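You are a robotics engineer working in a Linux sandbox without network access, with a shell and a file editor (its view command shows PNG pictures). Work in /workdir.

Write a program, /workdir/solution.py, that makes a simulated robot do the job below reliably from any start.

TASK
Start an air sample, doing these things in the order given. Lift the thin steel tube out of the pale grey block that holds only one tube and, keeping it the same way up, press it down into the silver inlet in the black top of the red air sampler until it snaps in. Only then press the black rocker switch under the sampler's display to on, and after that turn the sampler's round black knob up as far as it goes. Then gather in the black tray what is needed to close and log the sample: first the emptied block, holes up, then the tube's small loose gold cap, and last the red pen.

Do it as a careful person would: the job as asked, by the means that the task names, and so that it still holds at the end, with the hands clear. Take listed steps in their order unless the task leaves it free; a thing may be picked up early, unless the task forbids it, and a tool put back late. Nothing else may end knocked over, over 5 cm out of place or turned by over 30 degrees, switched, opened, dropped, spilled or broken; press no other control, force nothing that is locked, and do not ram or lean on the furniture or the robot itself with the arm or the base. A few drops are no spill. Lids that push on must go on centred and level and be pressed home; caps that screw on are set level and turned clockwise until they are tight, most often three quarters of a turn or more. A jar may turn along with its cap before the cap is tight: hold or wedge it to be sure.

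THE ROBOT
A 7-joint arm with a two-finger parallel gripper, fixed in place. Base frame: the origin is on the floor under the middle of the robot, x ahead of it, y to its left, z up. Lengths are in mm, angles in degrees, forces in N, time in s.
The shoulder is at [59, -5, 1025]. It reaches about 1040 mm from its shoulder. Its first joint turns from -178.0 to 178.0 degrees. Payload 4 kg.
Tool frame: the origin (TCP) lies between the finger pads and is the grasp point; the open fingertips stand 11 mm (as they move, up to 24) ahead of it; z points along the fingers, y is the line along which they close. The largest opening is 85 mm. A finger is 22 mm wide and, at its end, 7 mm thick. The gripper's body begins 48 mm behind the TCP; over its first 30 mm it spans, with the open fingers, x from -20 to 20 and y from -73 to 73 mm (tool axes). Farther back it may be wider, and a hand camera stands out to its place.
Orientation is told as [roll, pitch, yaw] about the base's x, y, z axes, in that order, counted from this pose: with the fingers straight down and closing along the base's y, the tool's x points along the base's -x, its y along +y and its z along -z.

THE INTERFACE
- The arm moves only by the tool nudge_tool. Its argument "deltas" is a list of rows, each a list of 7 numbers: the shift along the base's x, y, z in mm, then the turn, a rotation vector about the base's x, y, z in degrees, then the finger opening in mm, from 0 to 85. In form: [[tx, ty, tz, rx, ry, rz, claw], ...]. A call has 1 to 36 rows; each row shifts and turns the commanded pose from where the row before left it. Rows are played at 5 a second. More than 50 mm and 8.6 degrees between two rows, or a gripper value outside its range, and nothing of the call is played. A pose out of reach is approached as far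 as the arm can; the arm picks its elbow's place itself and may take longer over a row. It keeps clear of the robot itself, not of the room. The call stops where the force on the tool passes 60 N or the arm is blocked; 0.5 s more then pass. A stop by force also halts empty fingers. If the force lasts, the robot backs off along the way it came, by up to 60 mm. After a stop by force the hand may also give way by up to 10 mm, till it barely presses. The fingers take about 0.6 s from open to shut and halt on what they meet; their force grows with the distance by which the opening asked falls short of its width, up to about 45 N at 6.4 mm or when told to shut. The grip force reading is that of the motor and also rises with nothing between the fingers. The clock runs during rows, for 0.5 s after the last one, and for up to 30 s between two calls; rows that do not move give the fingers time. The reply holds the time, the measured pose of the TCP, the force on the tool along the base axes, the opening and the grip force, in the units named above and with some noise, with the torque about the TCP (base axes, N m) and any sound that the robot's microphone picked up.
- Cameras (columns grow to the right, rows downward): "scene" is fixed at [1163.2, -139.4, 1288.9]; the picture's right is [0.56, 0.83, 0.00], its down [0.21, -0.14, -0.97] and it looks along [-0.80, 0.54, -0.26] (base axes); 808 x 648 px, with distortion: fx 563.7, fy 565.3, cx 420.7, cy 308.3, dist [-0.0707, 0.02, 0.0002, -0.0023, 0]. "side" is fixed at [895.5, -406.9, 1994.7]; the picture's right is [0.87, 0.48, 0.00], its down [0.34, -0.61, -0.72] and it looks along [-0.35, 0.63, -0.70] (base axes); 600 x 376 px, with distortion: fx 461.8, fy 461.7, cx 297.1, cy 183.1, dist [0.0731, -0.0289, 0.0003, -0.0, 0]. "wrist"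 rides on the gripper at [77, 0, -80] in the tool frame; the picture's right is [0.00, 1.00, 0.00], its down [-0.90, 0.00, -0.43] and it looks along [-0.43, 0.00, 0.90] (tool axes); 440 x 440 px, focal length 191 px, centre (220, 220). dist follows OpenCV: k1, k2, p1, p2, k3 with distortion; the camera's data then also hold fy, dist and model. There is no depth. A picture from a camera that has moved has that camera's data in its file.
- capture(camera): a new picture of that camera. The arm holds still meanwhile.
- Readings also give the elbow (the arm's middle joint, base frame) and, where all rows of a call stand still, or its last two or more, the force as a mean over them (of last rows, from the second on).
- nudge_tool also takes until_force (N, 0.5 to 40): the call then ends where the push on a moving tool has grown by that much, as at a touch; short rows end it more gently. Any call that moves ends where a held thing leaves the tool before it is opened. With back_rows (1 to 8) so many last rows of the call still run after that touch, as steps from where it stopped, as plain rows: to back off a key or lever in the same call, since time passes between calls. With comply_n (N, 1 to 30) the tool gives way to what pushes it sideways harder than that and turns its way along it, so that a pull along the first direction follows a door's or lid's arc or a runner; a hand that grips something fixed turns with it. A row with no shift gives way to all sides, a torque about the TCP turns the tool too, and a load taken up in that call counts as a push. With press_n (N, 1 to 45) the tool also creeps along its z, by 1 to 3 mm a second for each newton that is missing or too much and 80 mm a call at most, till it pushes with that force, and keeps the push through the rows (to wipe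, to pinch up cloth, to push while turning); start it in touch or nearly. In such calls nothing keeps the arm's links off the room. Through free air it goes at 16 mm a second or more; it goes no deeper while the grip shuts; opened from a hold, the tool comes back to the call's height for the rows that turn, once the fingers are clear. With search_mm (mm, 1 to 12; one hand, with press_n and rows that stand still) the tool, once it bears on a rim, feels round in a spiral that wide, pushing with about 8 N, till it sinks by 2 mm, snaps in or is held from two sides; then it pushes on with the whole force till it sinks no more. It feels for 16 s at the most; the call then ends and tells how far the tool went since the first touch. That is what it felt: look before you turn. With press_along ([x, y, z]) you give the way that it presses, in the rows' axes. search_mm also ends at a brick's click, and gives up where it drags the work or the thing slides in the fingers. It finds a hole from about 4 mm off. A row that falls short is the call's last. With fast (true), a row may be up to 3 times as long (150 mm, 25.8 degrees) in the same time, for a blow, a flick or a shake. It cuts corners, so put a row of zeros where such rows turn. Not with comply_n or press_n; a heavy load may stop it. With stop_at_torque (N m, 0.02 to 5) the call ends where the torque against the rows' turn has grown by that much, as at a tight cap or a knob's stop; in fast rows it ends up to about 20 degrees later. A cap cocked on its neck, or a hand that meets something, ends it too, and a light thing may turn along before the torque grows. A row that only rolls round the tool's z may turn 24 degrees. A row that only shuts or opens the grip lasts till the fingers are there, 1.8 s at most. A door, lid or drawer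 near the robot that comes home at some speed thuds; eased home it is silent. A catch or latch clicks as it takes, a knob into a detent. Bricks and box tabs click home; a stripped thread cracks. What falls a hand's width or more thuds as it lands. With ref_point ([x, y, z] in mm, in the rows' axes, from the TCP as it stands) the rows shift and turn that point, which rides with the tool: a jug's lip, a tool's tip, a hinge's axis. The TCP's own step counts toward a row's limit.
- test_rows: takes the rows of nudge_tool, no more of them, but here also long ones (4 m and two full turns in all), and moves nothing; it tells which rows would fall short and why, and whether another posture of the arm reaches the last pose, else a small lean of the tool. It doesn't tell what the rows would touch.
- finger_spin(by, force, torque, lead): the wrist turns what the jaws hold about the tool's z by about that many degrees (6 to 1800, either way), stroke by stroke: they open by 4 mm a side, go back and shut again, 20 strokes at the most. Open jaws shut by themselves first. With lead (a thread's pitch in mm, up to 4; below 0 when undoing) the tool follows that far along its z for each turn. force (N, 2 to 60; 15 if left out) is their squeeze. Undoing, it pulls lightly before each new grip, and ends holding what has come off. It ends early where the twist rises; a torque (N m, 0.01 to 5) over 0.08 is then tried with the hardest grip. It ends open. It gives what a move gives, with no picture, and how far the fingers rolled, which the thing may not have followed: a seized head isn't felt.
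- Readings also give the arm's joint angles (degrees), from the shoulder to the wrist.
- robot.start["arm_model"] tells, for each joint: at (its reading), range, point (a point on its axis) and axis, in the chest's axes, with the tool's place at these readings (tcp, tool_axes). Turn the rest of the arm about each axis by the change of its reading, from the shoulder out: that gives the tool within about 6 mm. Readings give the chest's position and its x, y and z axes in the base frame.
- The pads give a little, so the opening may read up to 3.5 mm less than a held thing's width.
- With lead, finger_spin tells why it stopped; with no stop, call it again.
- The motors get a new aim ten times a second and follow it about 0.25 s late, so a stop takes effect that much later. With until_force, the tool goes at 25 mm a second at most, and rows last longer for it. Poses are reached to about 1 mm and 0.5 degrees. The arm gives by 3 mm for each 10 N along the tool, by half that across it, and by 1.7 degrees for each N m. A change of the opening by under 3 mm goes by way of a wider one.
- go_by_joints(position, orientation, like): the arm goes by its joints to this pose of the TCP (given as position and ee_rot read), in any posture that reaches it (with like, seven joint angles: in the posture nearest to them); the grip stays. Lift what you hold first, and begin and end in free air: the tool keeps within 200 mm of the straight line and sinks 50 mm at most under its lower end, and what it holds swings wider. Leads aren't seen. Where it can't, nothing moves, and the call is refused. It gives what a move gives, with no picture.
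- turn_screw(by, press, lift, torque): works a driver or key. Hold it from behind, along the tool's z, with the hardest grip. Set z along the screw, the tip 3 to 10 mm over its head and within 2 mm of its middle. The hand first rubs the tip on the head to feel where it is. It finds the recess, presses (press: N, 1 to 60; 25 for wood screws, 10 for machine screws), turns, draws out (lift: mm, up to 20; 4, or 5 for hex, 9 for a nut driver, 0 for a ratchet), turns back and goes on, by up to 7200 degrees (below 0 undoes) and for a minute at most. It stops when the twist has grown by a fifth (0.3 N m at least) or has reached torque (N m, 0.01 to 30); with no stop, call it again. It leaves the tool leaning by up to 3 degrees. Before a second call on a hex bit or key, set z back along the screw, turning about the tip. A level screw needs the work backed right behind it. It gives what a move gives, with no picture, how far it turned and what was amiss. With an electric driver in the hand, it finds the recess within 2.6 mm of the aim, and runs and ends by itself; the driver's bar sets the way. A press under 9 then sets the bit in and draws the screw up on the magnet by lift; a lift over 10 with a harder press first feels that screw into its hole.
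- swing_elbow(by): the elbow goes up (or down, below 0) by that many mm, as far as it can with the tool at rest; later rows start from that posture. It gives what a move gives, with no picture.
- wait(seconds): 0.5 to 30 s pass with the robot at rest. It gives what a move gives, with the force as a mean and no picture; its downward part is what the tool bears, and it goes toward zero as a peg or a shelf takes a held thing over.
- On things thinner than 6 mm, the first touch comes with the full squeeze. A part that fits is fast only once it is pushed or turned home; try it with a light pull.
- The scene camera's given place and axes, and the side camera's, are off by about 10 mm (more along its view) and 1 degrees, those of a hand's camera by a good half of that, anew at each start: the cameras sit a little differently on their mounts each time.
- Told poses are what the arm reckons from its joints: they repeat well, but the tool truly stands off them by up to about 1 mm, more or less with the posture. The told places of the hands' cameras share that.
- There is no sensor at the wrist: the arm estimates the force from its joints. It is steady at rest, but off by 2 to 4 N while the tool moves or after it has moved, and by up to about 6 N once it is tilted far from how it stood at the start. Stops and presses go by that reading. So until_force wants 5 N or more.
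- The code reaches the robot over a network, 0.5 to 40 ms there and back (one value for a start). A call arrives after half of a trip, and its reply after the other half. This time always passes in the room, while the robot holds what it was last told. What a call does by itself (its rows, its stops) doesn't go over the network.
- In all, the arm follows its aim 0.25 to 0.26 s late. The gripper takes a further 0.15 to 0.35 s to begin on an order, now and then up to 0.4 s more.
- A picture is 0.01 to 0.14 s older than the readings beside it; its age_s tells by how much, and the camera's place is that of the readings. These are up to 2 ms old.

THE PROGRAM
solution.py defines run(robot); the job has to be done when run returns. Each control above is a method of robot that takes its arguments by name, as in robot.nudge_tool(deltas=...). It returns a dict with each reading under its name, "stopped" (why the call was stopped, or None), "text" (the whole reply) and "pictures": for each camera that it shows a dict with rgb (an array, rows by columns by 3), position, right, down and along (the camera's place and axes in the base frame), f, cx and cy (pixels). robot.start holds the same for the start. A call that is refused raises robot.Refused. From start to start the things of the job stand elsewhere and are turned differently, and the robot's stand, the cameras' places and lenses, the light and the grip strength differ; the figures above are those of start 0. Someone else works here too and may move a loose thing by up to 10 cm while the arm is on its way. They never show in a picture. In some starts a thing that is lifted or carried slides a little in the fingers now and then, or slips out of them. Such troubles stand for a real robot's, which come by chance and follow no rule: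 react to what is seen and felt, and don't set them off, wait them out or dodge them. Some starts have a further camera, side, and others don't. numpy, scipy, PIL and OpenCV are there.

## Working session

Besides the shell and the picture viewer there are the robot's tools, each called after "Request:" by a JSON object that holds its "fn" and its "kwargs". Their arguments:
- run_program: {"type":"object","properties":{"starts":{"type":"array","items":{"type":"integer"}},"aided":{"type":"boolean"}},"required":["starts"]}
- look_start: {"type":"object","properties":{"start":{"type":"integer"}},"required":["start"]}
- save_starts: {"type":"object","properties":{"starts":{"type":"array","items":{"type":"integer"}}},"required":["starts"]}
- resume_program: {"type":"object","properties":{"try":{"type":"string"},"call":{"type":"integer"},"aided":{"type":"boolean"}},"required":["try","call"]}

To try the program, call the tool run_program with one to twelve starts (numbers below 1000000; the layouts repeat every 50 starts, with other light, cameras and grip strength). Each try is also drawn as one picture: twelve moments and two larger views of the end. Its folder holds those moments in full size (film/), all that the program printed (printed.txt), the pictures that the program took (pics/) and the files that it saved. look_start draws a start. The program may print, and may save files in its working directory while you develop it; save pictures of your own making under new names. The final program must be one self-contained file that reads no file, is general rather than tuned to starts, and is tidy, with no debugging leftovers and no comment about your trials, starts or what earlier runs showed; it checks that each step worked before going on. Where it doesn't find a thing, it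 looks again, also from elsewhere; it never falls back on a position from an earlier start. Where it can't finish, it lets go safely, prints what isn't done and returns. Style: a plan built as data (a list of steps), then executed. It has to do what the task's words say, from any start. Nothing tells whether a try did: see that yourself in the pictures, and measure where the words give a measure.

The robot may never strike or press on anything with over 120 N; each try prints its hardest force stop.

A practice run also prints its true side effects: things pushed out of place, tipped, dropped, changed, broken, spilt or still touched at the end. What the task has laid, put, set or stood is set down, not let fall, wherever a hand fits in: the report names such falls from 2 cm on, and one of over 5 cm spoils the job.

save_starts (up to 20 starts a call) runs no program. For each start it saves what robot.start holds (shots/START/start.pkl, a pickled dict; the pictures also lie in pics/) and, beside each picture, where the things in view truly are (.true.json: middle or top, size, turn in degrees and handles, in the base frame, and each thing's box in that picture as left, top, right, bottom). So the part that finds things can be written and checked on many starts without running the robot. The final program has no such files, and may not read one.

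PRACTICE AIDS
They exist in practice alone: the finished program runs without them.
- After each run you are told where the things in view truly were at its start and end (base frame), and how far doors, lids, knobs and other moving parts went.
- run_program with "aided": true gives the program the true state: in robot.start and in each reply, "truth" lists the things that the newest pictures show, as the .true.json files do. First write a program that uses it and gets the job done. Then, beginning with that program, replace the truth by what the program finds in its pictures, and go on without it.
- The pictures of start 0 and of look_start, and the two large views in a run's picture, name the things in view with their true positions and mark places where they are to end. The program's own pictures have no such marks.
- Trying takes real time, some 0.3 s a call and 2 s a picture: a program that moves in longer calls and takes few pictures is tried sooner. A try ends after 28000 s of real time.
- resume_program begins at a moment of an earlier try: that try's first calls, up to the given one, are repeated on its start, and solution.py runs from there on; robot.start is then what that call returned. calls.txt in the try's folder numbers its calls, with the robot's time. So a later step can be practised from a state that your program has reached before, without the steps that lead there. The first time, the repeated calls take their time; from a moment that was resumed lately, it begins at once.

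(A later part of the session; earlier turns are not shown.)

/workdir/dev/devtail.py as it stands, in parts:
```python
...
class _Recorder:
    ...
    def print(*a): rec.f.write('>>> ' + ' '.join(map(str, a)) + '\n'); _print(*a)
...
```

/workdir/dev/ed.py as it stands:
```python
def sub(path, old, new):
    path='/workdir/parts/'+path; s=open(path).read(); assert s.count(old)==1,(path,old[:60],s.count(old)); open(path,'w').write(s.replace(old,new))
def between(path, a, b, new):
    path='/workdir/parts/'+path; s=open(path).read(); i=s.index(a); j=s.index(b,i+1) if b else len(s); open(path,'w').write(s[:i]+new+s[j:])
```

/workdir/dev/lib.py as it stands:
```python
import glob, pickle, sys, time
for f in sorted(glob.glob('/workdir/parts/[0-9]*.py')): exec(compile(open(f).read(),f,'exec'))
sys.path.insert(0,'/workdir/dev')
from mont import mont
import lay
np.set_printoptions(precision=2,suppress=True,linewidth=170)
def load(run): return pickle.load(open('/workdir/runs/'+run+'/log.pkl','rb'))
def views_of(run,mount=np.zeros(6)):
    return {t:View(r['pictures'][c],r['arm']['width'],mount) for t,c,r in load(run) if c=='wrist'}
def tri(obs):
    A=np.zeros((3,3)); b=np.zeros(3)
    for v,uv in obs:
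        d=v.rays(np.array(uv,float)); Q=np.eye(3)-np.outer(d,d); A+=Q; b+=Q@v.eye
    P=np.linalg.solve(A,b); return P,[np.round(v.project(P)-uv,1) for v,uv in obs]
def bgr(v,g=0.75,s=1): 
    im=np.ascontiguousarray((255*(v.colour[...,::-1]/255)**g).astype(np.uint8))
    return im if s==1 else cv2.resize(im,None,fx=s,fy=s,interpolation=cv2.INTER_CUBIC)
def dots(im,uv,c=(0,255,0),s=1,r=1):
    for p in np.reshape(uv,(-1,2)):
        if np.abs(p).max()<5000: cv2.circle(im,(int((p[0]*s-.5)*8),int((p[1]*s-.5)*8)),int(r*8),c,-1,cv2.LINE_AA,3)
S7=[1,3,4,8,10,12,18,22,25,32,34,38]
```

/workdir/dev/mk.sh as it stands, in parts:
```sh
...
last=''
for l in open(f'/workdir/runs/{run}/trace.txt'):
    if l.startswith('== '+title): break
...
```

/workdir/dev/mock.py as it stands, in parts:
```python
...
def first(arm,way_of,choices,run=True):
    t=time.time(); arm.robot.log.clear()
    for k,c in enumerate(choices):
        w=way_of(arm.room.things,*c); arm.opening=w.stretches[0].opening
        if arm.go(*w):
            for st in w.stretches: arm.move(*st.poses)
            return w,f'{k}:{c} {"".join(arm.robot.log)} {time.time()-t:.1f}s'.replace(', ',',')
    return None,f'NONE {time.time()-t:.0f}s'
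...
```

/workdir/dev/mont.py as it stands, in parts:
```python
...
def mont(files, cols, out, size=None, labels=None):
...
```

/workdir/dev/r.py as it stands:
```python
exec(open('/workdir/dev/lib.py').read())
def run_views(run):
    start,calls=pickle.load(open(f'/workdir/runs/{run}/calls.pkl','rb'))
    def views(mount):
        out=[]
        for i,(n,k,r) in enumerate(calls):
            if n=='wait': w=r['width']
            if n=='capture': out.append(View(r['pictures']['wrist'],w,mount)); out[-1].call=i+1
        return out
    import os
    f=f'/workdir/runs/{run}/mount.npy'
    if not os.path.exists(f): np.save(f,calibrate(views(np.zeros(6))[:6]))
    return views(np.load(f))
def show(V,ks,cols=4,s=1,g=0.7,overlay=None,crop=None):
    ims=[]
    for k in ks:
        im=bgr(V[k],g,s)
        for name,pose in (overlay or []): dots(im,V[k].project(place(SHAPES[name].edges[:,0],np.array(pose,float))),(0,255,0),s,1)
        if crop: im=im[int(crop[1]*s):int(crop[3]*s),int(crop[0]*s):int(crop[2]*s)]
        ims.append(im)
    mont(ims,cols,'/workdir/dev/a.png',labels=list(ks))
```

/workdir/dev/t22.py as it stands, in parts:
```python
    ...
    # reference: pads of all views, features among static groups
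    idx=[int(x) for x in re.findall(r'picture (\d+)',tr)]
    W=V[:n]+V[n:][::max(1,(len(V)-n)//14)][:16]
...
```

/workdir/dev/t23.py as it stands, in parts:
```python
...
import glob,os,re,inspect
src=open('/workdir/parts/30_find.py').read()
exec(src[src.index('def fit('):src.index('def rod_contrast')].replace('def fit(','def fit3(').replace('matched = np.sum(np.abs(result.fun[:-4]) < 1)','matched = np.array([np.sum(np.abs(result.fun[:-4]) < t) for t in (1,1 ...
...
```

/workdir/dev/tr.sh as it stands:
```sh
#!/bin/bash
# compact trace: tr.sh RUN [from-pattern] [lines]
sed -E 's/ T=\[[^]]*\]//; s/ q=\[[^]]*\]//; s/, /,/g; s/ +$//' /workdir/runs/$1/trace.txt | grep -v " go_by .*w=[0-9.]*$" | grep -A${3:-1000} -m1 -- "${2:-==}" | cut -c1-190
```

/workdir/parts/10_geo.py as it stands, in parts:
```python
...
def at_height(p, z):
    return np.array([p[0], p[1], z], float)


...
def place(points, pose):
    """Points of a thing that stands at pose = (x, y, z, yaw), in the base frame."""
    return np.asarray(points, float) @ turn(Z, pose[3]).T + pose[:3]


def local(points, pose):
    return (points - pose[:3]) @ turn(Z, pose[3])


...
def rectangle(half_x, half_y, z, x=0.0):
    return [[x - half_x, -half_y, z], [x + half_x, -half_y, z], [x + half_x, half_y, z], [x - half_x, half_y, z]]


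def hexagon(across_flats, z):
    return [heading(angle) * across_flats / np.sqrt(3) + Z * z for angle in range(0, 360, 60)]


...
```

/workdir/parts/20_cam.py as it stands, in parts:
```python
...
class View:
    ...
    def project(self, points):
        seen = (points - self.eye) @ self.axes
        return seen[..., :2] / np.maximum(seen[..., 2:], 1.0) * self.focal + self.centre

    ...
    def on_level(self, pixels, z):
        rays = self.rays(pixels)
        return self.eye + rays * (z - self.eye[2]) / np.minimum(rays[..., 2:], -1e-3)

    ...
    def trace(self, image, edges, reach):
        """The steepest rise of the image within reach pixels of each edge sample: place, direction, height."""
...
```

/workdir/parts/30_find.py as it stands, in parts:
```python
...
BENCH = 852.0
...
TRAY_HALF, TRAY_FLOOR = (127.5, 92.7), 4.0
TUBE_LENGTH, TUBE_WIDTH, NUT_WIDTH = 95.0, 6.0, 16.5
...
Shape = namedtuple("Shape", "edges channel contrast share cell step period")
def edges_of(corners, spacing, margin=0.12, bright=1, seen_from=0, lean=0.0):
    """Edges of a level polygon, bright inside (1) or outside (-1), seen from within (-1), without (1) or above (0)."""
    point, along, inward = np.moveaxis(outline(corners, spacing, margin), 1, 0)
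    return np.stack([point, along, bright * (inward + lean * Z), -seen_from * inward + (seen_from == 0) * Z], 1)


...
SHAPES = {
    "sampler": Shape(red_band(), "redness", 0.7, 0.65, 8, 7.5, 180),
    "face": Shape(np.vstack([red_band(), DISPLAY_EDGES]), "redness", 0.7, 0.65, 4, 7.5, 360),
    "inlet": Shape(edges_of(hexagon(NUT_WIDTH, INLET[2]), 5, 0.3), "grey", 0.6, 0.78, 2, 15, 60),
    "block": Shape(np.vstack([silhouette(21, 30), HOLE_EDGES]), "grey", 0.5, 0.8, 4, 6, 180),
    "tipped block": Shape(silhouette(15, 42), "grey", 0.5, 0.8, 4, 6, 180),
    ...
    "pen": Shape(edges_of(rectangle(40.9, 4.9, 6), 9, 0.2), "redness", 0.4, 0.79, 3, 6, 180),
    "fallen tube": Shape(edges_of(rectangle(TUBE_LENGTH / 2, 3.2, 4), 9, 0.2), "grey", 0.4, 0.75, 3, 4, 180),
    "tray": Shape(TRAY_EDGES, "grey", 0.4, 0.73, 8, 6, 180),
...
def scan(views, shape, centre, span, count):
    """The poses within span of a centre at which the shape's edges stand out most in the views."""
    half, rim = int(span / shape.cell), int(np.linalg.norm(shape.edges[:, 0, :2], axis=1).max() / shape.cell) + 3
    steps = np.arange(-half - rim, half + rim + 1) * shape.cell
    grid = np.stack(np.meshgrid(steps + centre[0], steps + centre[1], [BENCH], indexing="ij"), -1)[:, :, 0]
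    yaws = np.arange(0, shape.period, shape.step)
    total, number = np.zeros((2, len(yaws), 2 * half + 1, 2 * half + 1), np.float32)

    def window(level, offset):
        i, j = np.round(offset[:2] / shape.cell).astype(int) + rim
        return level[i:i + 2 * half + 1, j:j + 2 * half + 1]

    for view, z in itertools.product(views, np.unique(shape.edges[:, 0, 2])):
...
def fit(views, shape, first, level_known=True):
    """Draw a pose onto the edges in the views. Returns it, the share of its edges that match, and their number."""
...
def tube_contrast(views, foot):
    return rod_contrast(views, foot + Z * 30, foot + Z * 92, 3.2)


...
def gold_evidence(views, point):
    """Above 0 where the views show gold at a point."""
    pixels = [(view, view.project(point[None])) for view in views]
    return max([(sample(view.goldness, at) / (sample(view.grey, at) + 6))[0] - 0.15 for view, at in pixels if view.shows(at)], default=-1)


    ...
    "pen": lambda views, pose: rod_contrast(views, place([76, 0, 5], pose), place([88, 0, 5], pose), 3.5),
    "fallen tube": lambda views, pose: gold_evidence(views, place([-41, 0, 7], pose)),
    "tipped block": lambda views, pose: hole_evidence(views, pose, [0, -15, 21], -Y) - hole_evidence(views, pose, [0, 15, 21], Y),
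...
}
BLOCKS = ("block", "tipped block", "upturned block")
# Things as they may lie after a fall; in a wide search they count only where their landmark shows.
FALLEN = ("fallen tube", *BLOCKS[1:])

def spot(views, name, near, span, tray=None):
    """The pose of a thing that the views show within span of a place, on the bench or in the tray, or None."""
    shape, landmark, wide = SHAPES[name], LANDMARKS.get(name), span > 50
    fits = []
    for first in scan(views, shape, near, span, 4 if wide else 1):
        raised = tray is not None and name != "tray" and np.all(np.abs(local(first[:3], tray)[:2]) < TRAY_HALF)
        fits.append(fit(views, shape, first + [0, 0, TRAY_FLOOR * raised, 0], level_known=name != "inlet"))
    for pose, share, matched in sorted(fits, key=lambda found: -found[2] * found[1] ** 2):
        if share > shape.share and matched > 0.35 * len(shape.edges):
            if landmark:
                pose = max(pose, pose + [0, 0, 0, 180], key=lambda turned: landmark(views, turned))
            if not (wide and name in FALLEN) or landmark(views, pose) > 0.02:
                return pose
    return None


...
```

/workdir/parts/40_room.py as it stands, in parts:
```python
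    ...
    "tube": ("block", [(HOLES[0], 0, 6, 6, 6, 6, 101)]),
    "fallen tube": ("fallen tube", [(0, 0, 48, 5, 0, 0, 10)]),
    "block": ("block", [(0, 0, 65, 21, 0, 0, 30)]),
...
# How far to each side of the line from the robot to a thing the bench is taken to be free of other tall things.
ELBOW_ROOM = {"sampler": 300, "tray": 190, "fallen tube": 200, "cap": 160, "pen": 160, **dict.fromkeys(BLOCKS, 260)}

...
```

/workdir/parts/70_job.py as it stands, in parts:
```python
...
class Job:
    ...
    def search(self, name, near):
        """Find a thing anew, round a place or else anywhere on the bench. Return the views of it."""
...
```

Request:
{"fn": "run_program", "kwargs": {"starts": [16,21,27,29,32,35,39,17]}}

```text
start 16: the program ran to its end; ended at 336 s after 191 calls; force stops 0; side effects: none; picture: runs/024_start16/film.png
truly, at the start (base frame, mm): air sampler middle [411.0, 675.0, 1025.0], turned -33.0 degrees; sampler switch middle [320.0, 625.0, 1026.0], turned to -11.0 degrees (shut -11.0, open 11.0); flow knob middle [394.0, 574.0, 1026.0], turned to -0.0 degrees (shut 0.0, open 180.0); tube block middle [209.0, 641.0, 867.0], turned -37.0 degrees; black tray top [651.0, 151.0, 854.0], turned 53.0 degrees; tube cap middle [226.0, 481.0, 858.0], turned -45.0 degrees; pen middle [260.0, 338.0, 857.0], turned 71.0 degrees; black tray middle [651.0, 151.0, 877.0], turned 53.0 degrees
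truly, at the end (base frame, mm): air sampler middle [411.0, 674.0, 1025.0], turned -33.0 degrees; sampler switch middle [320.0, 624.0, 1027.0], turned to 11.0 degrees (shut -11.0, open 11.0); flow knob middle [394.0, 573.0, 1026.0], turned to 180.0 degrees (shut 0.0, open 180.0); tube block middle [626.0, 171.0, 871.0], turned -127.0 degrees; black tray top [651.0, 151.0, 854.0], turned 53.0 degrees; tube cap middle [597.0, 80.0, 862.0], turned -103.0 degrees; pen middle [684.0, 129.0, 862.0], turned 53.0 degrees
truly, parts that move: sampler switch turns from -11 (shut) to 11 (open) degrees: -11 at the start, -11 to 11 on the way, 11 at the end; flow knob turns from 0 (shut) to 180 (open) degrees: -0 at the start, -0 to 180 on the way, 180 at the end; record drawer slides from 0 (shut) to 360 (open) mm: 0 at the start, 0 to 0 on the way, 0 at the end; safety drawer slides from 0 (shut) to 360 (open) mm: 0 at the start, 0 to 0 on the way, 0 at the end; lab balance tare button slides from 0 (shut) to 2 (open) mm: -0 at the start, -0 to -0 on the way, -0 at the end; lab balance side door slides from 0 (shut) to 108 (open) mm: 0 at the start, 0 to 0 on the way, 0 at the end; cloth drawer slides from 0 (shut) to 360 (open) mm: 0 at the start, 0 to 0 on the way, 0 at the end
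put the pen in the tray: the pen is not where it was
The job is done.

start 21: the program ran to its end; ended at 538 s after 290 calls; force stops 0; side effects: none; picture: runs/024_start21/film.png
truly, at the start (base frame, mm): air sampler middle [381.0, 632.0, 1025.0], turned 101.0 degrees; sampler switch middle [480.0, 601.0, 1026.0], turned to -11.0 degrees (shut -11.0, open 11.0); flow knob middle [465.0, 690.0, 1026.0], turned to -0.0 degrees (shut 0.0, open 180.0); tube block middle [27.0, 689.0, 867.0], turned 17.0 degrees; black tray top [640.0, 136.0, 854.0], turned -141.0 degrees; tube cap middle [226.0, 481.0, 858.0], turned -45.0 degrees; pen middle [334.0, 264.0, 857.0], turned 21.0 degrees; black tray middle [640.0, 136.0, 877.0], turned -141.0 degrees
truly, at the end (base frame, mm): air sampler middle [385.0, 628.0, 1025.0], turned 101.0 degrees; sampler switch middle [484.0, 596.0, 1027.0], turned to 11.0 degrees (shut -11.0, open 11.0); flow knob middle [470.0, 685.0, 1026.0], turned to 179.8 degrees (shut 0.0, open 180.0); tube block middle [621.0, 165.0, 871.0], turned 39.0 degrees; black tray top [640.0, 136.0, 854.0], turned -141.0 degrees; tube cap middle [570.0, 81.0, 862.0], turned -42.0 degrees; pen middle [667.0, 102.0, 860.0], turned 38.0 degrees
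truly, parts that move: sampler switch turns from -11 (shut) to 11 (open) degrees: -11 at the start, -11 to 11 on the way, 11 at the end; flow knob turns from 0 (shut) to 180 (open) degrees: -0 at the start, -0 to 179.8 on the way, 179.8 at the end; safety drawer slides from 0 (shut) to 360 (open) mm: 0 at the start, 0 to 0 on the way, 0 at the end; record drawer slides from 0 (shut) to 360 (open) mm: 0 at the start, 0 to 0 on the way, 0 at the end; sample drawer slides from 0 (shut) to 360 (open) mm: 0 at the start, 0 to 0 on the way, 0 at the end; lab balance tare button slides from 0 (shut) to 2 (open) mm: -0 at the start, -0 to -0 on the way, -0 at the end; lab balance side door slides from 0 (shut) to 108 (open) mm: 0 at the start, 0 to 0 on the way, 0 at the end
put the block in the tray: stopped in row 8: the held thing left the tool; the commanded pose is now the measured one
The job is done.

start 27: the program ran to its end; ended at 350 s after 196 calls; force stops 0; side effects: none; picture: runs/024_start27/film.png
truly, at the start (base frame, mm): air sampler middle [450.0, 681.0, 1025.0], turned 3.0 degrees; sampler switch middle [405.0, 588.0, 1026.0], turned to -11.0 degrees (shut -11.0, open 11.0); flow knob middle [495.0, 589.0, 1026.0], turned to -0.0 degrees (shut 0.0, open 180.0); tube block middle [122.0, 602.0, 867.0], turned 18.0 degrees; black tray top [501.0, 158.0, 854.0], turned -136.0 degrees; tube cap middle [262.0, 445.0, 858.0], turned -45.0 degrees; pen middle [321.0, 378.0, 857.0], turned -153.0 degrees; black tray middle [501.0, 158.0, 877.0], turned -136.0 degrees
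truly, at the end (base frame, mm): air sampler middle [450.0, 681.0, 1025.0], turned 3.0 degrees; sampler switch middle [405.0, 587.0, 1027.0], turned to 11.0 degrees (shut -11.0, open 11.0); flow knob middle [495.0, 589.0, 1026.0], turned to 180.0 degrees (shut 0.0, open 180.0); tube block middle [478.0, 182.0, 871.0], turned 44.0 degrees; black tray top [501.0, 158.0, 854.0], turned -136.0 degrees; tube cap middle [565.0, 220.0, 862.0], turned -94.0 degrees; pen middle [527.0, 132.0, 862.0], turned -136.0 degrees
truly, parts that move: sampler switch turns from -11 (shut) to 11 (open) degrees: -11 at the start, -11 to 11 on the way, 11 at the end; flow knob turns from 0 (shut) to 180 (open) degrees: -0 at the start, -0 to 180 on the way, 180 at the end; lab balance tare button slides from 0 (shut) to 2 (open) mm: -0 at the start, -0 to -0 on the way, -0 at the end; lab balance side door slides from 0 (shut) to 108 (open) mm: 0 at the start, 0 to 0 on the way, 0 at the end
put the pen in the tray: the pen is not where it was
put the pen in the tray: the pen is not where it was
The job is done.

start 29: the program ran to its end; ended at 499 s after 277 calls; force stops 0; side effects: none; picture: runs/024_start29/film.png
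truly, at the start (base frame, mm): air sampler middle [362.0, 568.0, 1025.0], turned 115.0 degrees; sampler switch middle [465.0, 561.0, 1026.0], turned to -11.0 degrees (shut -11.0, open 11.0); flow knob middle [430.0, 644.0, 1026.0], turned to -0.0 degrees (shut 0.0, open 180.0); tube block middle [75.0, 659.0, 867.0], turned -16.0 degrees; black tray top [537.0, 112.0, 854.0], turned -49.0 degrees; tube cap middle [191.0, 445.0, 858.0], turned -45.0 degrees; pen middle [417.0, 303.0, 857.0], turned -123.0 degrees; black tray middle [537.0, 112.0, 877.0], turned -49.0 degrees
truly, at the end (base frame, mm): air sampler middle [360.0, 570.0, 1025.0], turned 114.0 degrees; sampler switch middle [463.0, 562.0, 1027.0], turned to 11.0 degrees (shut -11.0, open 11.0); flow knob middle [429.0, 645.0, 1026.0], turned to 180.0 degrees (shut 0.0, open 180.0); tube block middle [513.0, 91.0, 871.0], turned -49.0 degrees; black tray top [537.0, 112.0, 854.0], turned -49.0 degrees; tube cap middle [476.0, 181.0, 862.0], turned -48.0 degrees; pen middle [566.0, 138.0, 861.0], turned 131.0 degrees
truly, parts that move: sampler switch turns from -11 (shut) to 11 (open) degrees: -11 at the start, -11 to 11 on the way, 11 at the end; flow knob turns from 0 (shut) to 180 (open) degrees: -0 at the start, -0 to 180 on the way, 180 at the end; lab balance tare button slides from 0 (shut) to 2 (open) mm: -0 at the start, -0 to -0 on the way, -0 at the end; lab balance side door slides from 0 (shut) to 108 (open) mm: 0 at the start, 0 to 0 on the way, 0 at the end
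put the block in the tray: stopped in row 20: the held thing left the tool; the commanded pose is now the measured one
put the cap in the tray: the cap slipped out
The job is done.

start 32: the program ran to its end; ended at 932 s after 637 calls; force stops 0; side effects: sampler knob was not taken as far as it goes; picture: runs/024_start32/film.png
truly, at the start (base frame, mm): air sampler middle [709.0, 180.0, 1025.0], turned -166.0 degrees; sampler switch middle [736.0, 281.0, 1026.0], turned to -11.0 degrees (shut -11.0, open 11.0); flow knob middle [647.0, 262.0, 1026.0], turned to -0.0 degrees (shut 0.0, open 180.0); tube block middle [437.0, 446.0, 867.0], turned -24.0 degrees; black tray top [426.0, -132.0, 854.0], turned -11.0 degrees; tube cap middle [450.0, 180.0, 858.0], turned -90.0 degrees; pen middle [587.0, 30.0, 857.0], turned -9.0 degrees; black tray middle [426.0, -132.0, 877.0], turned -11.0 degrees; petri dish middle [640.0, -140.0, 859.0], turned -90.0 degrees
truly, at the end (base frame, mm): air sampler middle [709.0, 180.0, 1025.0], turned -166.0 degrees; sampler switch middle [736.0, 281.0, 1026.0], turned to -11.0 degrees (shut -11.0, open 11.0); flow knob middle [647.0, 262.0, 1026.0], turned to -0.0 degrees (shut 0.0, open 180.0); tube block middle [437.0, 446.0, 867.0], turned -24.0 degrees; black tray top [426.0, -132.0, 854.0], turned -11.0 degrees; tube cap middle [450.0, 180.0, 858.0], turned -90.0 degrees; pen middle [587.0, 30.0, 857.0], turned -9.0 degrees
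truly, parts that move: sampler switch turns from -11 (shut) to 11 (open) degrees: -11 at the start, -11 to -11 on the way, -11 at the end; flow knob turns from 0 (shut) to 180 (open) degrees: -0 at the start, -0 to -0 on the way, -0 at the end; record drawer slides from 0 (shut) to 360 (open) mm: 0 at the start, 0 to 0 on the way, 0 at the end; sample drawer slides from 0 (shut) to 360 (open) mm: 0 at the start, 0 to 0 on the way, 0 at the end
press the tube into the inlet: stopped in row 17: the held thing left the tool; the commanded pose is now the measured one
press the tube into the inlet: not found: fallen tube
press the tube into the inlet: not found: fallen tube
press the tube into the inlet: not found: fallen tube
press the tube into the inlet: not found: fallen tube
press the tube into the inlet: not found: fallen tube
press the tube into the inlet: not found: fallen tube
press the tube into the inlet: not found: fallen tube
Not done: press the tube into the inlet; press the switch to on; turn the knob up; turn the sampler back as it stood; put the block in the tray; put the cap in the tray; put the pen in the tray; take the hand clear

start 35: the program ran to its end; ended at 308 s after 181 calls; force stops 0; side effects: none; picture: runs/024_start35/film.png
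truly, at the start (base frame, mm): air sampler middle [406.0, 666.0, 1025.0], turned 64.0 degrees; sampler switch middle [467.0, 581.0, 1026.0], turned to -11.0 degrees (shut -11.0, open 11.0); flow knob middle [508.0, 661.0, 1026.0], turned to -0.0 degrees (shut 0.0, open 180.0); tube block middle [229.0, 602.0, 867.0], turned -37.0 degrees; black tray top [560.0, 164.0, 854.0], turned 136.0 degrees; tube cap middle [226.0, 481.0, 858.0], turned -45.0 degrees; pen middle [279.0, 380.0, 857.0], turned -81.0 degrees; black tray middle [560.0, 164.0, 877.0], turned 136.0 degrees
truly, at the end (base frame, mm): air sampler middle [407.0, 666.0, 1025.0], turned 65.0 degrees; sampler switch middle [468.0, 581.0, 1027.0], turned to 11.0 degrees (shut -11.0, open 11.0); flow knob middle [510.0, 662.0, 1026.0], turned to 180.0 degrees (shut 0.0, open 180.0); tube block middle [538.0, 141.0, 871.0], turned -44.0 degrees; black tray top [560.0, 164.0, 854.0], turned 136.0 degrees; tube cap middle [496.0, 226.0, 862.0], turned -102.0 degrees; pen middle [587.0, 192.0, 861.0], turned -44.0 degrees
truly, parts that move: sampler switch turns from -11 (shut) to 11 (open) degrees: -11 at the start, -11 to 11 on the way, 11 at the end; flow knob turns from 0 (shut) to 180 (open) degrees: -0 at the start, -0 to 180 on the way, 180 at the end; lab balance side door slides from 0 (shut) to 108 (open) mm: 0 at the start, 0 to 0 on the way, 0 at the end; lab balance tare button slides from 0 (shut) to 2 (open) mm: -0 at the start, -0 to -0 on the way, -0 at the end
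The job is done.

start 39: the program ran to its end; ended at 564 s after 303 calls; force stops 0; side effects: none; picture: runs/024_start39/film.png
truly, at the start (base frame, mm): air sampler middle [780.0, 177.0, 1025.0], turned 166.0 degrees; sampler switch middle [851.0, 253.0, 1026.0], turned to -11.0 degrees (shut -11.0, open 11.0); flow knob middle [764.0, 278.0, 1026.0], turned to -0.0 degrees (shut 0.0, open 180.0); tube block middle [526.0, 504.0, 867.0], turned 15.0 degrees; black tray top [478.0, -136.0, 854.0], turned 9.0 degrees; tube cap middle [500.0, 180.0, 858.0], turned -90.0 degrees; pen middle [540.0, 61.0, 857.0], turned -176.0 degrees; black tray middle [478.0, -136.0, 877.0], turned 9.0 degrees; petri dish middle [690.0, -140.0, 859.0], turned -90.0 degrees
truly, at the end (base frame, mm): air sampler middle [777.0, 176.0, 1025.0], turned 167.0 degrees; sampler switch middle [847.0, 254.0, 1027.0], turned to 11.0 degrees (shut -11.0, open 11.0); flow knob middle [760.0, 277.0, 1026.0], turned to 180.0 degrees (shut 0.0, open 180.0); tube block middle [473.0, -103.0, 871.0], turned 9.0 degrees; black tray top [478.0, -136.0, 854.0], turned 9.0 degrees; tube cap middle [567.0, -121.0, 862.0], turned -79.0 degrees; pen middle [485.0, -171.0, 861.0], turned -172.0 degrees; black tray middle [478.0, -136.0, 877.0], turned 9.0 degrees
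truly, parts that move: sampler switch turns from -11 (shut) to 11 (open) degrees: -11 at the start, -11 to 11 on the way, 11 at the end; flow knob turns from 0 (shut) to 180 (open) degrees: -0 at the start, -0 to 180 on the way, 180 at the end; lab balance tare button slides from 0 (shut) to 2 (open) mm: -0 at the start, -0 to -0 on the way, -0 at the end
put the pen in the tray: the pen is not where it was
put the pen in the tray: the pen is not where it was
put the pen in the tray: the pen is not where it was
The job is done.

start 17: the program ran to its end; ended at 334 s after 181 calls; force stops 0; side effects: none; picture: runs/024_start17/film.png
truly, at the start (base frame, mm): air sampler middle [471.0, 600.0, 1025.0], turned -131.0 degrees; sampler switch middle [434.0, 698.0, 1026.0], turned to -11.0 degrees (shut -11.0, open 11.0); flow knob middle [373.0, 631.0, 1026.0], turned to -0.0 degrees (shut 0.0, open 180.0); tube block middle [164.0, 669.0, 867.0], turned -4.0 degrees; black tray top [639.0, 100.0, 854.0], turned -81.0 degrees; tube cap middle [226.0, 481.0, 858.0], turned -45.0 degrees; pen middle [211.0, 368.0, 857.0], turned 117.0 degrees; black tray middle [639.0, 100.0, 877.0], turned -81.0 degrees
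truly, at the end (base frame, mm): air sampler middle [470.0, 600.0, 1025.0], turned -131.0 degrees; sampler switch middle [434.0, 698.0, 1027.0], turned to 11.0 degrees (shut -11.0, open 11.0); flow knob middle [373.0, 632.0, 1026.0], turned to 180.0 degrees (shut 0.0, open 180.0); tube block middle [631.0, 157.0, 871.0], turned 9.0 degrees; black tray top [639.0, 99.0, 854.0], turned -81.0 degrees; tube cap middle [653.0, 10.0, 862.0], turned -83.0 degrees; pen middle [640.0, 81.0, 861.0], turned 9.0 degrees
truly, parts that move: sampler switch turns from -11 (shut) to 11 (open) degrees: -11 at the start, -11 to 11 on the way, 11 at the end; flow knob turns from 0 (shut) to 180 (open) degrees: -0 at the start, -0 to 180 on the way, 180 at the end; lab balance tare button slides from 0 (shut) to 2 (open) mm: -0 at the start, -0 to -0 on the way, -0 at the end; lab balance side door slides from 0 (shut) to 108 (open) mm: 0 at the start, 0 to 0 on the way, 0 at the end
turn the knob up: the way is no longer open
put the pen in the tray: the pen is not where it was
The job is done.
```

```bash
cd /workdir; dev/tr.sh 024_start32 "== press the tube" 45; ls runs/024_start32 runs/024_start32/film
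```

```text
== press the tube into the inlet
40 picture 6
49 picture 7
54 nudge 2 t=90.7 p=[296.5,439.0,954.3] F=[0.8,-1.4,3.2] w=39.6
-- tube_way (70,-40,0,0.5)
56 picture 8
57 nudge 21 t=96.6 p=[393.5,462.5,924.8] F=[-0.2,0.6,2.9] w=39.6
59 picture 9
60 nudge 2 t=99.2 p=[393.0,462.6,925.1] F=[1.7,1.2,3.1] w=5.9
61 nudge 5 t=100.8 p=[392.9,462.2,969.8] F=[3.1,0.9,0.4] w=5.9
62 nudge 21 t=104.7 p=[582.3,296.0,1307.4] F=[2.1,-0.4,2.0] w=0.0 ['heard: thud'] stopped in row 17: the held thing left the tool; the commanded pose is now the measured one
>>> press the tube into the inlet: stopped in row 17: the held thing left the tool; the commanded pose is now the measured one
63 nudge 2 t=105.6 p=[580.3,298.2,1307.7] F=[3.3,-1.6,2.2] w=0.0
64 nudge 2 t=106.9 p=[580.3,298.2,1307.7] F=[2.9,-1.9,2.2] w=14.1
66 nudge 10 t=110.2 p=[400.2,321.6,1040.3] F=[1.8,-1.3,0.7] w=14.1
68 picture 10
74 picture 11
79 picture 12
84 picture 13
88 picture 14
96 picture 15
102 picture 16
104 nudge 14 t=183.2 p=[388.3,-28.9,1280.9] F=[1.9,-0.8,1.1] w=14.1
106 picture 17
108 nudge 7 t=186.4 p=[330.0,189.7,1280.4] F=[2.5,-1.9,-0.2] w=14.1
110 picture 18
114 picture 19
120 picture 20
122 nudge 8 t=201.7 p=[381.7,269.3,1279.5] F=[1.2,-2.0,1.1] w=14.1
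124 picture 21
126 nudge 8 t=204.9 p=[478.5,35.6,1279.9] F=[1.1,0.7,3.0] w=14.1
128 picture 22
130 nudge 10 t=211.4 p=[365.1,-258.4,1199.4] F=[3.9,1.7,2.8] w=14.1
132 picture 23
134 nudge 8 t=214.7 p=[458.5,-35.2,1129.7] F=[1.0,-0.4,-0.3] w=14.1
136 picture 24
138 nudge 6 t=217.5 p=[421.8,168.9,1129.5] F=[0.7,-2.3,0.5] w=14.1
140 picture 25
142 nudge 6 t=220.5 p=[288.5,326.7,1129.5] F=[2.1,-2.3,0.2] w=14.1
144 picture 26
146 nudge 7 t=223.7 p=[96.7,427.8,1199.6] F=[1.3,-2.3,-0.7] w=14.1
148 picture 27
>>> press the tube into the inlet: not found: fallen tube
152 picture 28
157 picture 29
162 picture 30
runs/024_start32:
calls.pkl
calls.txt
film
film.png
pics
printed.txt
solution.py
trace.txt

runs/024_start32/film:
00_0s.png
01_35s.png
02_69s.png
03_111s.png
04_159s.png
05_232s.png
06_293s.png
07_407s.png
08_562s.png
09_730s.png
10_811s.png
11_932s.png
```

View /workdir/runs/024_start32/film.png

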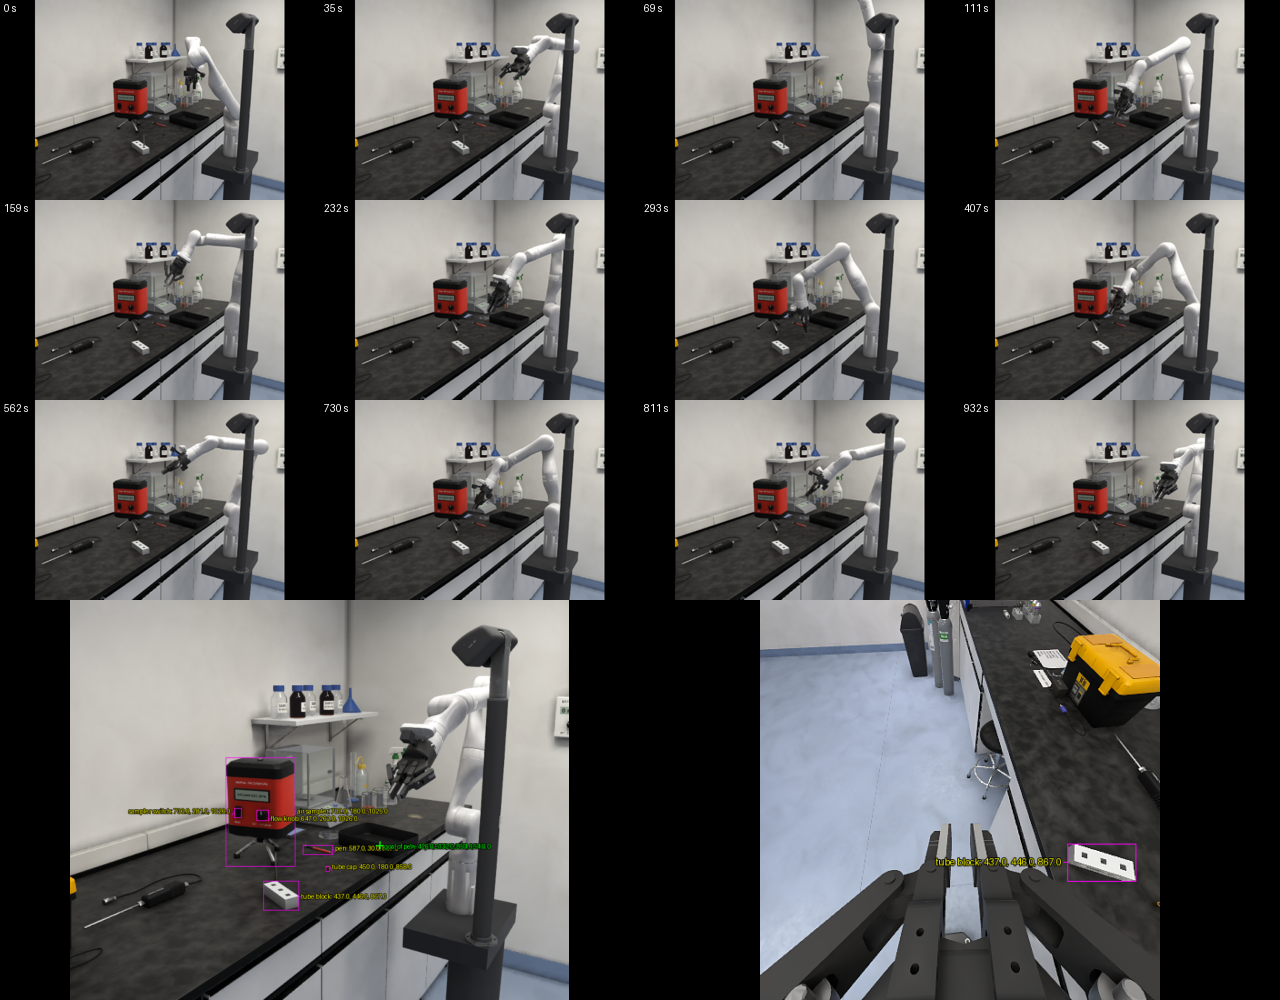

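```bash
cd /workdir; cat > dev/t27.py <<'E'
exec(open('/workdir/dev/r.py').read())
V=run_views('024_start32')
show(V,[16,17,18,20,21,22,24,25,26],cols=3,s=1,g=0.6)
E
python dev/t27.py; head -c 1500 runs/024_start32/printed.txt
```

```text
press the tube into the inlet: stopped in row 17: the held thing left the tool; the commanded pose is now the measured one
press the tube into the inlet: not found: fallen tube
press the tube into the inlet: not found: fallen tube
press the tube into the inlet: not found: fallen tube
press the tube into the inlet: not found: fallen tube
press the tube into the inlet: not found: fallen tube
press the tube into the inlet: not found: fallen tube
press the tube into the inlet: not found: fallen tube
Not done: press the tube into the inlet; press the switch to on; turn the knob up; turn the sampler back as it stood; put the block in the tray; put the cap in the tray; put the pen in the tray; take the hand clear
```

View /workdir/dev/a.png

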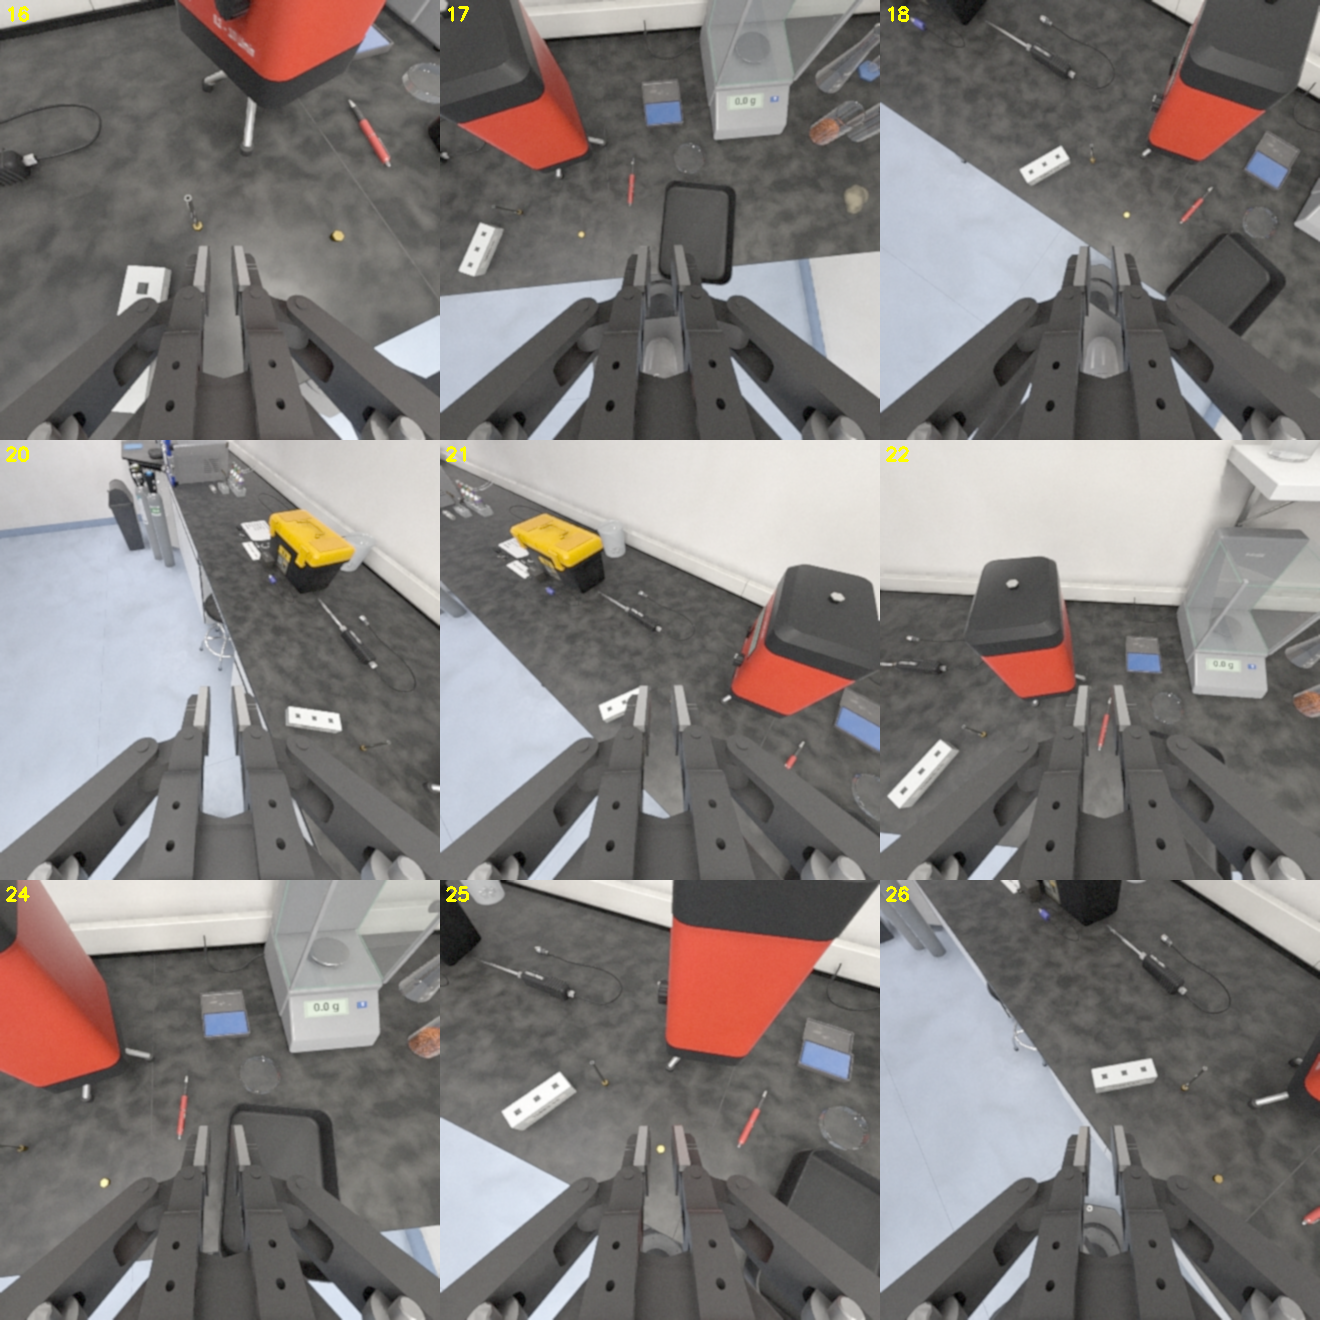

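```bash
cd /workdir; cat > dev/t27.py <<'E'
exec(open('/workdir/dev/r.py').read())
V=run_views('024_start32')
P,e=tri([(V[16],(198,226)),(V[25],(604-440,1081-880)),(V[26],(1186-880,1086-880))]); print(P,e)
ims=[]
for k in (10,11,12,13,14,15,16,17,18,25,26,28):
    v=V[k]; c=v.project(P+Z*30); im=bgr(v,0.6,5); c=np.clip(c,30,410)
    dots(im,v.project(at_height(P,BENCH)+np.array(hexagon(11,10))),(0,255,0),5,0.8)
    ims.append(im[int(c[1]*5-150):int(c[1]*5+150),int(c[0]*5-150):int(c[0]*5+150)])
    print(k, round(tube_contrast([v],at_height(P,BENCH)),2), np.round(gold_evidence([v],P),2))
mont(ims,4,'/workdir/dev/a.png',labels=[10,11,12,13,14,15,16,17,18,25,26,28])
E
python dev/t27.py
```

```text
[527.91 348.89 870.21] [array([-0.7, -1.7]), array([-0.4,  0.7]), array([-0.1,  0.3])]
10 0.31 0.3
11 0.11 0.04
12 0.5 0.23
13 0.47 0.4
14 1.05 0.28
15 0.25 0.1
16 0.27 0.28
17 0.28 0.06
18 0.2 0.16
25 0.38 0.2
26 0.3 0.07
28 0.38 0.28
```

View /workdir/dev/a.png

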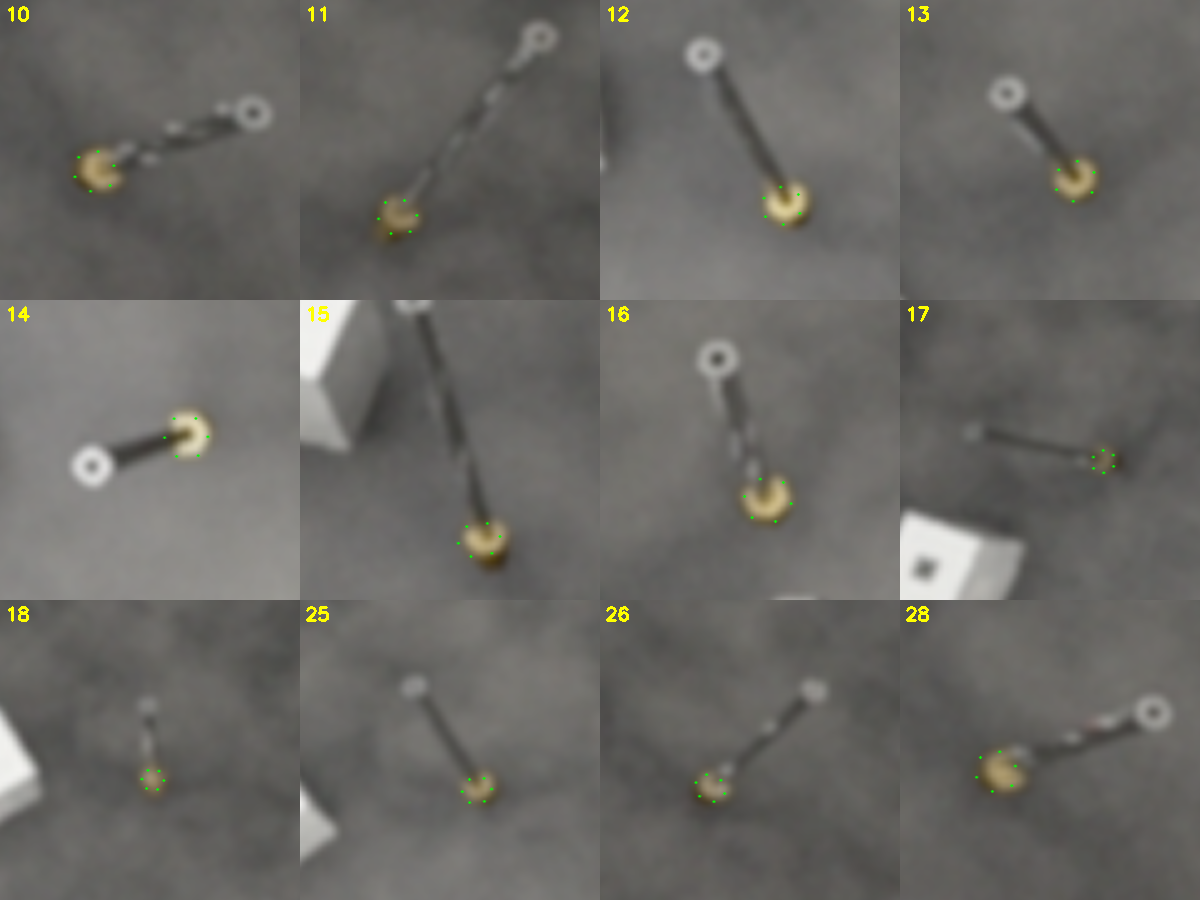

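```bash
cd /workdir; cp -r parts dev/parts_v24; cat > dev/e7.py <<'E'
exec(open('/workdir/dev/ed.py').read())
F='30_find.py'
sub(F,'''    "fallen tube": Shape(edges_of(rectangle(TUBE_LENGTH / 2''','''    "standing tube": Shape(edges_of(hexagon(11, 10), 5, 0.3), "goldness", 0.25, 0.6, 3, 30, 60),
    "lying tube": Shape(edges_of(rectangle(TUBE_LENGTH / 2''')
sub(F,'"""The poses within span of a centre at which','"""The poses within span of a centre, and level with it, at which')
sub(F,'steps + centre[1], [BENCH], indexing','steps + centre[1], centre[2:3], indexing')
sub(F,'''    "fallen tube": lambda views, pose: gold_evidence(views, place([-41, 0, 7], pose)),''','''    "standing tube": lambda views, pose: tube_contrast(views, pose[:3]) - 0.1,
    "lying tube": lambda views, pose: gold_evidence(views, place([-41, 0, 7], pose)),''')
sub(F,'''BLOCKS = ("block", "tipped block", "upturned block")
''','''BLOCKS = ("block", "tipped block", "upturned block")
STRAY_TUBES = ("standing tube", "lying tube")
''')
sub(F,'FALLEN = ("fallen tube", *BLOCKS[1:])','FALLEN = (*STRAY_TUBES, *BLOCKS[1:])')
sub(F,'''    """The pose of a thing that the views show within span of a place, on the bench or in the tray, or None."""''','''    """The pose of a thing that the views show within span of a place, on its level or in the tray, or None."""''')
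sub(F,'''        raised = tray is not None and name != "tray" and np.all(np.abs(local(first[:3], tray)[:2]) < TRAY_HALF)
        fits.append(fit(views, shape, first + [0, 0, TRAY_FLOOR * raised, 0], level_known=name != "inlet"))''','''        if tray is not None and name != "tray" and first[2] < BENCH + 2 * TRAY_FLOOR:
            first[2] = BENCH + TRAY_FLOOR * np.all(np.abs(local(first[:3], tray)[:2]) < TRAY_HALF)
        fits.append(fit(views, shape, first, level_known=name != "inlet"))''')
F='40_room.py'
sub(F,'''    "fallen tube": ("fallen tube", [(0, 0, 48, 5, 0, 0, 10)]),''','''    "standing tube": ("standing tube", [(0, 0, 6, 6, 6, 0, 95)]),
    "lying tube": ("lying tube", [(0, 0, 48, 5, 0, 0, 10)]),''')
sub(F,'''"fallen tube": 200, "cap": 160, "pen": 160, **dict.fromkeys(BLOCKS, 260)}''','''"cap": 160, "pen": 160, **dict.fromkeys(BLOCKS, 260), **dict.fromkeys(STRAY_TUBES, 200)}''')
E
python dev/e7.py
cat > dev/t28.py <<'E'
exec(open('/workdir/dev/r.py').read())
import re
for run,lev in (('024_start32',0),('023_start8',0),('023_start15',0),('023_start12',30)):
    V=run_views(run); print(run,len(V))
    tr=open(f'/workdir/runs/{run}/trace.txt').read()
    i=tr.index('>>> press'); k0=int(re.search(r'picture (\d+)',tr[i:]).group(1))
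    p=None
    for k in range(k0+2,k0+8):
        p=spot(V[k-1:k+1],'standing tube',np.r_[V[k].on_level(np.array([220,200.]),BENCH+lev),0],200)
        if p is not None: break
    if p is None: print('none'); continue
    print(k,p)
    vs=V[k0:k0+8]; sh=SHAPES['standing tube']
    print('all',fit(vs,sh,p),fit(vs,sh,p,False))
    print(' '.join(f'{f[1]:.2f}/{f[2]}:{np.linalg.norm(f[0][:2]-p[:2]):.1f}:{tube_contrast([v],p[:3]):.2f}' for v in V[k0:k0+20] for f in [fit([v],sh,p)]))
    t=time.time(); print('wide',spot(V[k0+8:k0+14],'standing tube',np.array([400,220,BENCH+lev]),680),time.time()-t)
E
python dev/t28.py
```

```text
024_start32 136
12 [529.18 348.41 852.    -1.15]
all (array([529.02, 348.62, 852.  ,  -2.42]), np.float64(0.9270833333333334), np.int64(89)) (array([529.23, 348.89, 850.65,  -4.92]), np.float64(0.9270833333333334), np.int64(89))
1.00/12:0.5:0.30 0.92/11:1.1:0.16 1.00/12:0.7:0.49 0.83/10:0.7:0.49 0.92/11:0.4:1.03 1.00/12:0.7:0.33 0.83/10:1.1:0.37 1.00/12:0.8:0.28 1.00/12:1.6:0.17 1.00/12:3.8:0.18 1.00/12:1.6:0.31 0.00/0:0.0:0.00 1.00/12:0.9:0.23 0.00/0:0.0:0.00 1.00/12:0.8:0.00 1.00/12:0.5:0.39 1.00/12:1.1:0.29 1.00/5:2.2:0.00 1.00/12:0.5:0.36 0.92/11:0.6:0.18
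wide [527.75 348.25 852.    -3.06] 0.301255464553833
023_start8 128
11 [145.06 733.31 852.     1.28]
all (array([144.9 , 733.34, 852.  ,   2.68]), np.float64(0.8333333333333334), np.int64(70)) (array([144.99, 733.44, 851.62,   3.64]), np.float64(0.8690476190476191), np.int64(73))
0.83/10:0.5:0.00 0.83/10:0.3:0.25 0.92/11:0.3:0.58 0.83/10:0.2:0.35 0.83/10:0.3:0.00 0.92/11:0.4:0.39 1.00/12:1.2:0.45 0.00/0:0.0:0.00 1.00/12:0.4:0.06 1.00/12:2.4:0.19 1.00/12:2.5:0.23 0.00/0:0.0:0.00 0.00/0:0.0:0.00 0.00/0:0.0:0.00 0.00/0:0.0:0.00 1.00/12:1.9:0.34 1.00/12:1.0:0.18 0.92/11:1.1:0.00 0.83/10:0.1:0.43 0.92/11:0.9:0.57
wide [145.5  732.27 852.    32.77] 0.28310441970825195
023_start15 139
15 [233.17 743.34 852.    35.16]
all (array([233.65, 744.21, 852.  ,  45.06]), np.float64(0.84375), np.int64(81)) (array([233.83, 744.39, 851.37,  44.56]), np.float64(0.875), np.int64(84))
0.83/10:1.9:0.33 0.92/11:0.5:0.25 1.00/12:1.5:0.24 1.00/12:1.2:0.24 0.42/5:1.8:0.00 0.92/11:1.5:0.67 0.92/11:1.4:0.27 1.00/12:0.7:0.46 0.00/0:0.0:0.00 1.00/12:1.3:0.27 1.00/12:2.1:0.36 1.00/12:1.0:0.14 0.00/0:0.0:0.00 0.00/0:0.0:0.00 0.00/0:0.0:0.00 0.00/0:0.0:0.00 1.00/12:1.6:0.34 1.00/12:1.8:0.32 0.83/10:1.7:0.30 0.92/11:0.6:0.27
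wide [233.19 743.17 852.    29.4 ] 0.2859494686126709
023_start12 143
12 [125.57 641.1  882.   -46.66]
all (array([ 124.88,  641.15,  882.  , -118.77]), np.float64(0.5833333333333334), np.int64(56)) (array([125.  , 642.05, 875.78, -85.82]), np.float64(0.7708333333333334), np.int64(74))
1.00/12:1.9:0.50 0.67/8:2.8:0.59 0.83/10:1.1:0.62 0.83/10:1.5:0.42 0.00/0:0.0:0.00 0.92/11:1.5:0.38 0.75/9:3.6:0.39 1.00/12:5.3:0.54 0.00/0:0.0:0.00 0.00/0:0.0:0.38 0.58/7:1.0:0.25 0.17/2:2.2:0.21 0.08/1:0.8:0.46 0.00/0:0.0:0.00 0.00/0:0.0:0.00 0.00/0:0.0:0.00 0.00/0:0.0:0.00 0.67/8:2.7:0.46 0.50/6:0.4:0.42 1.00/12:1.3:0.51
wide None 0.30789685249328613
```

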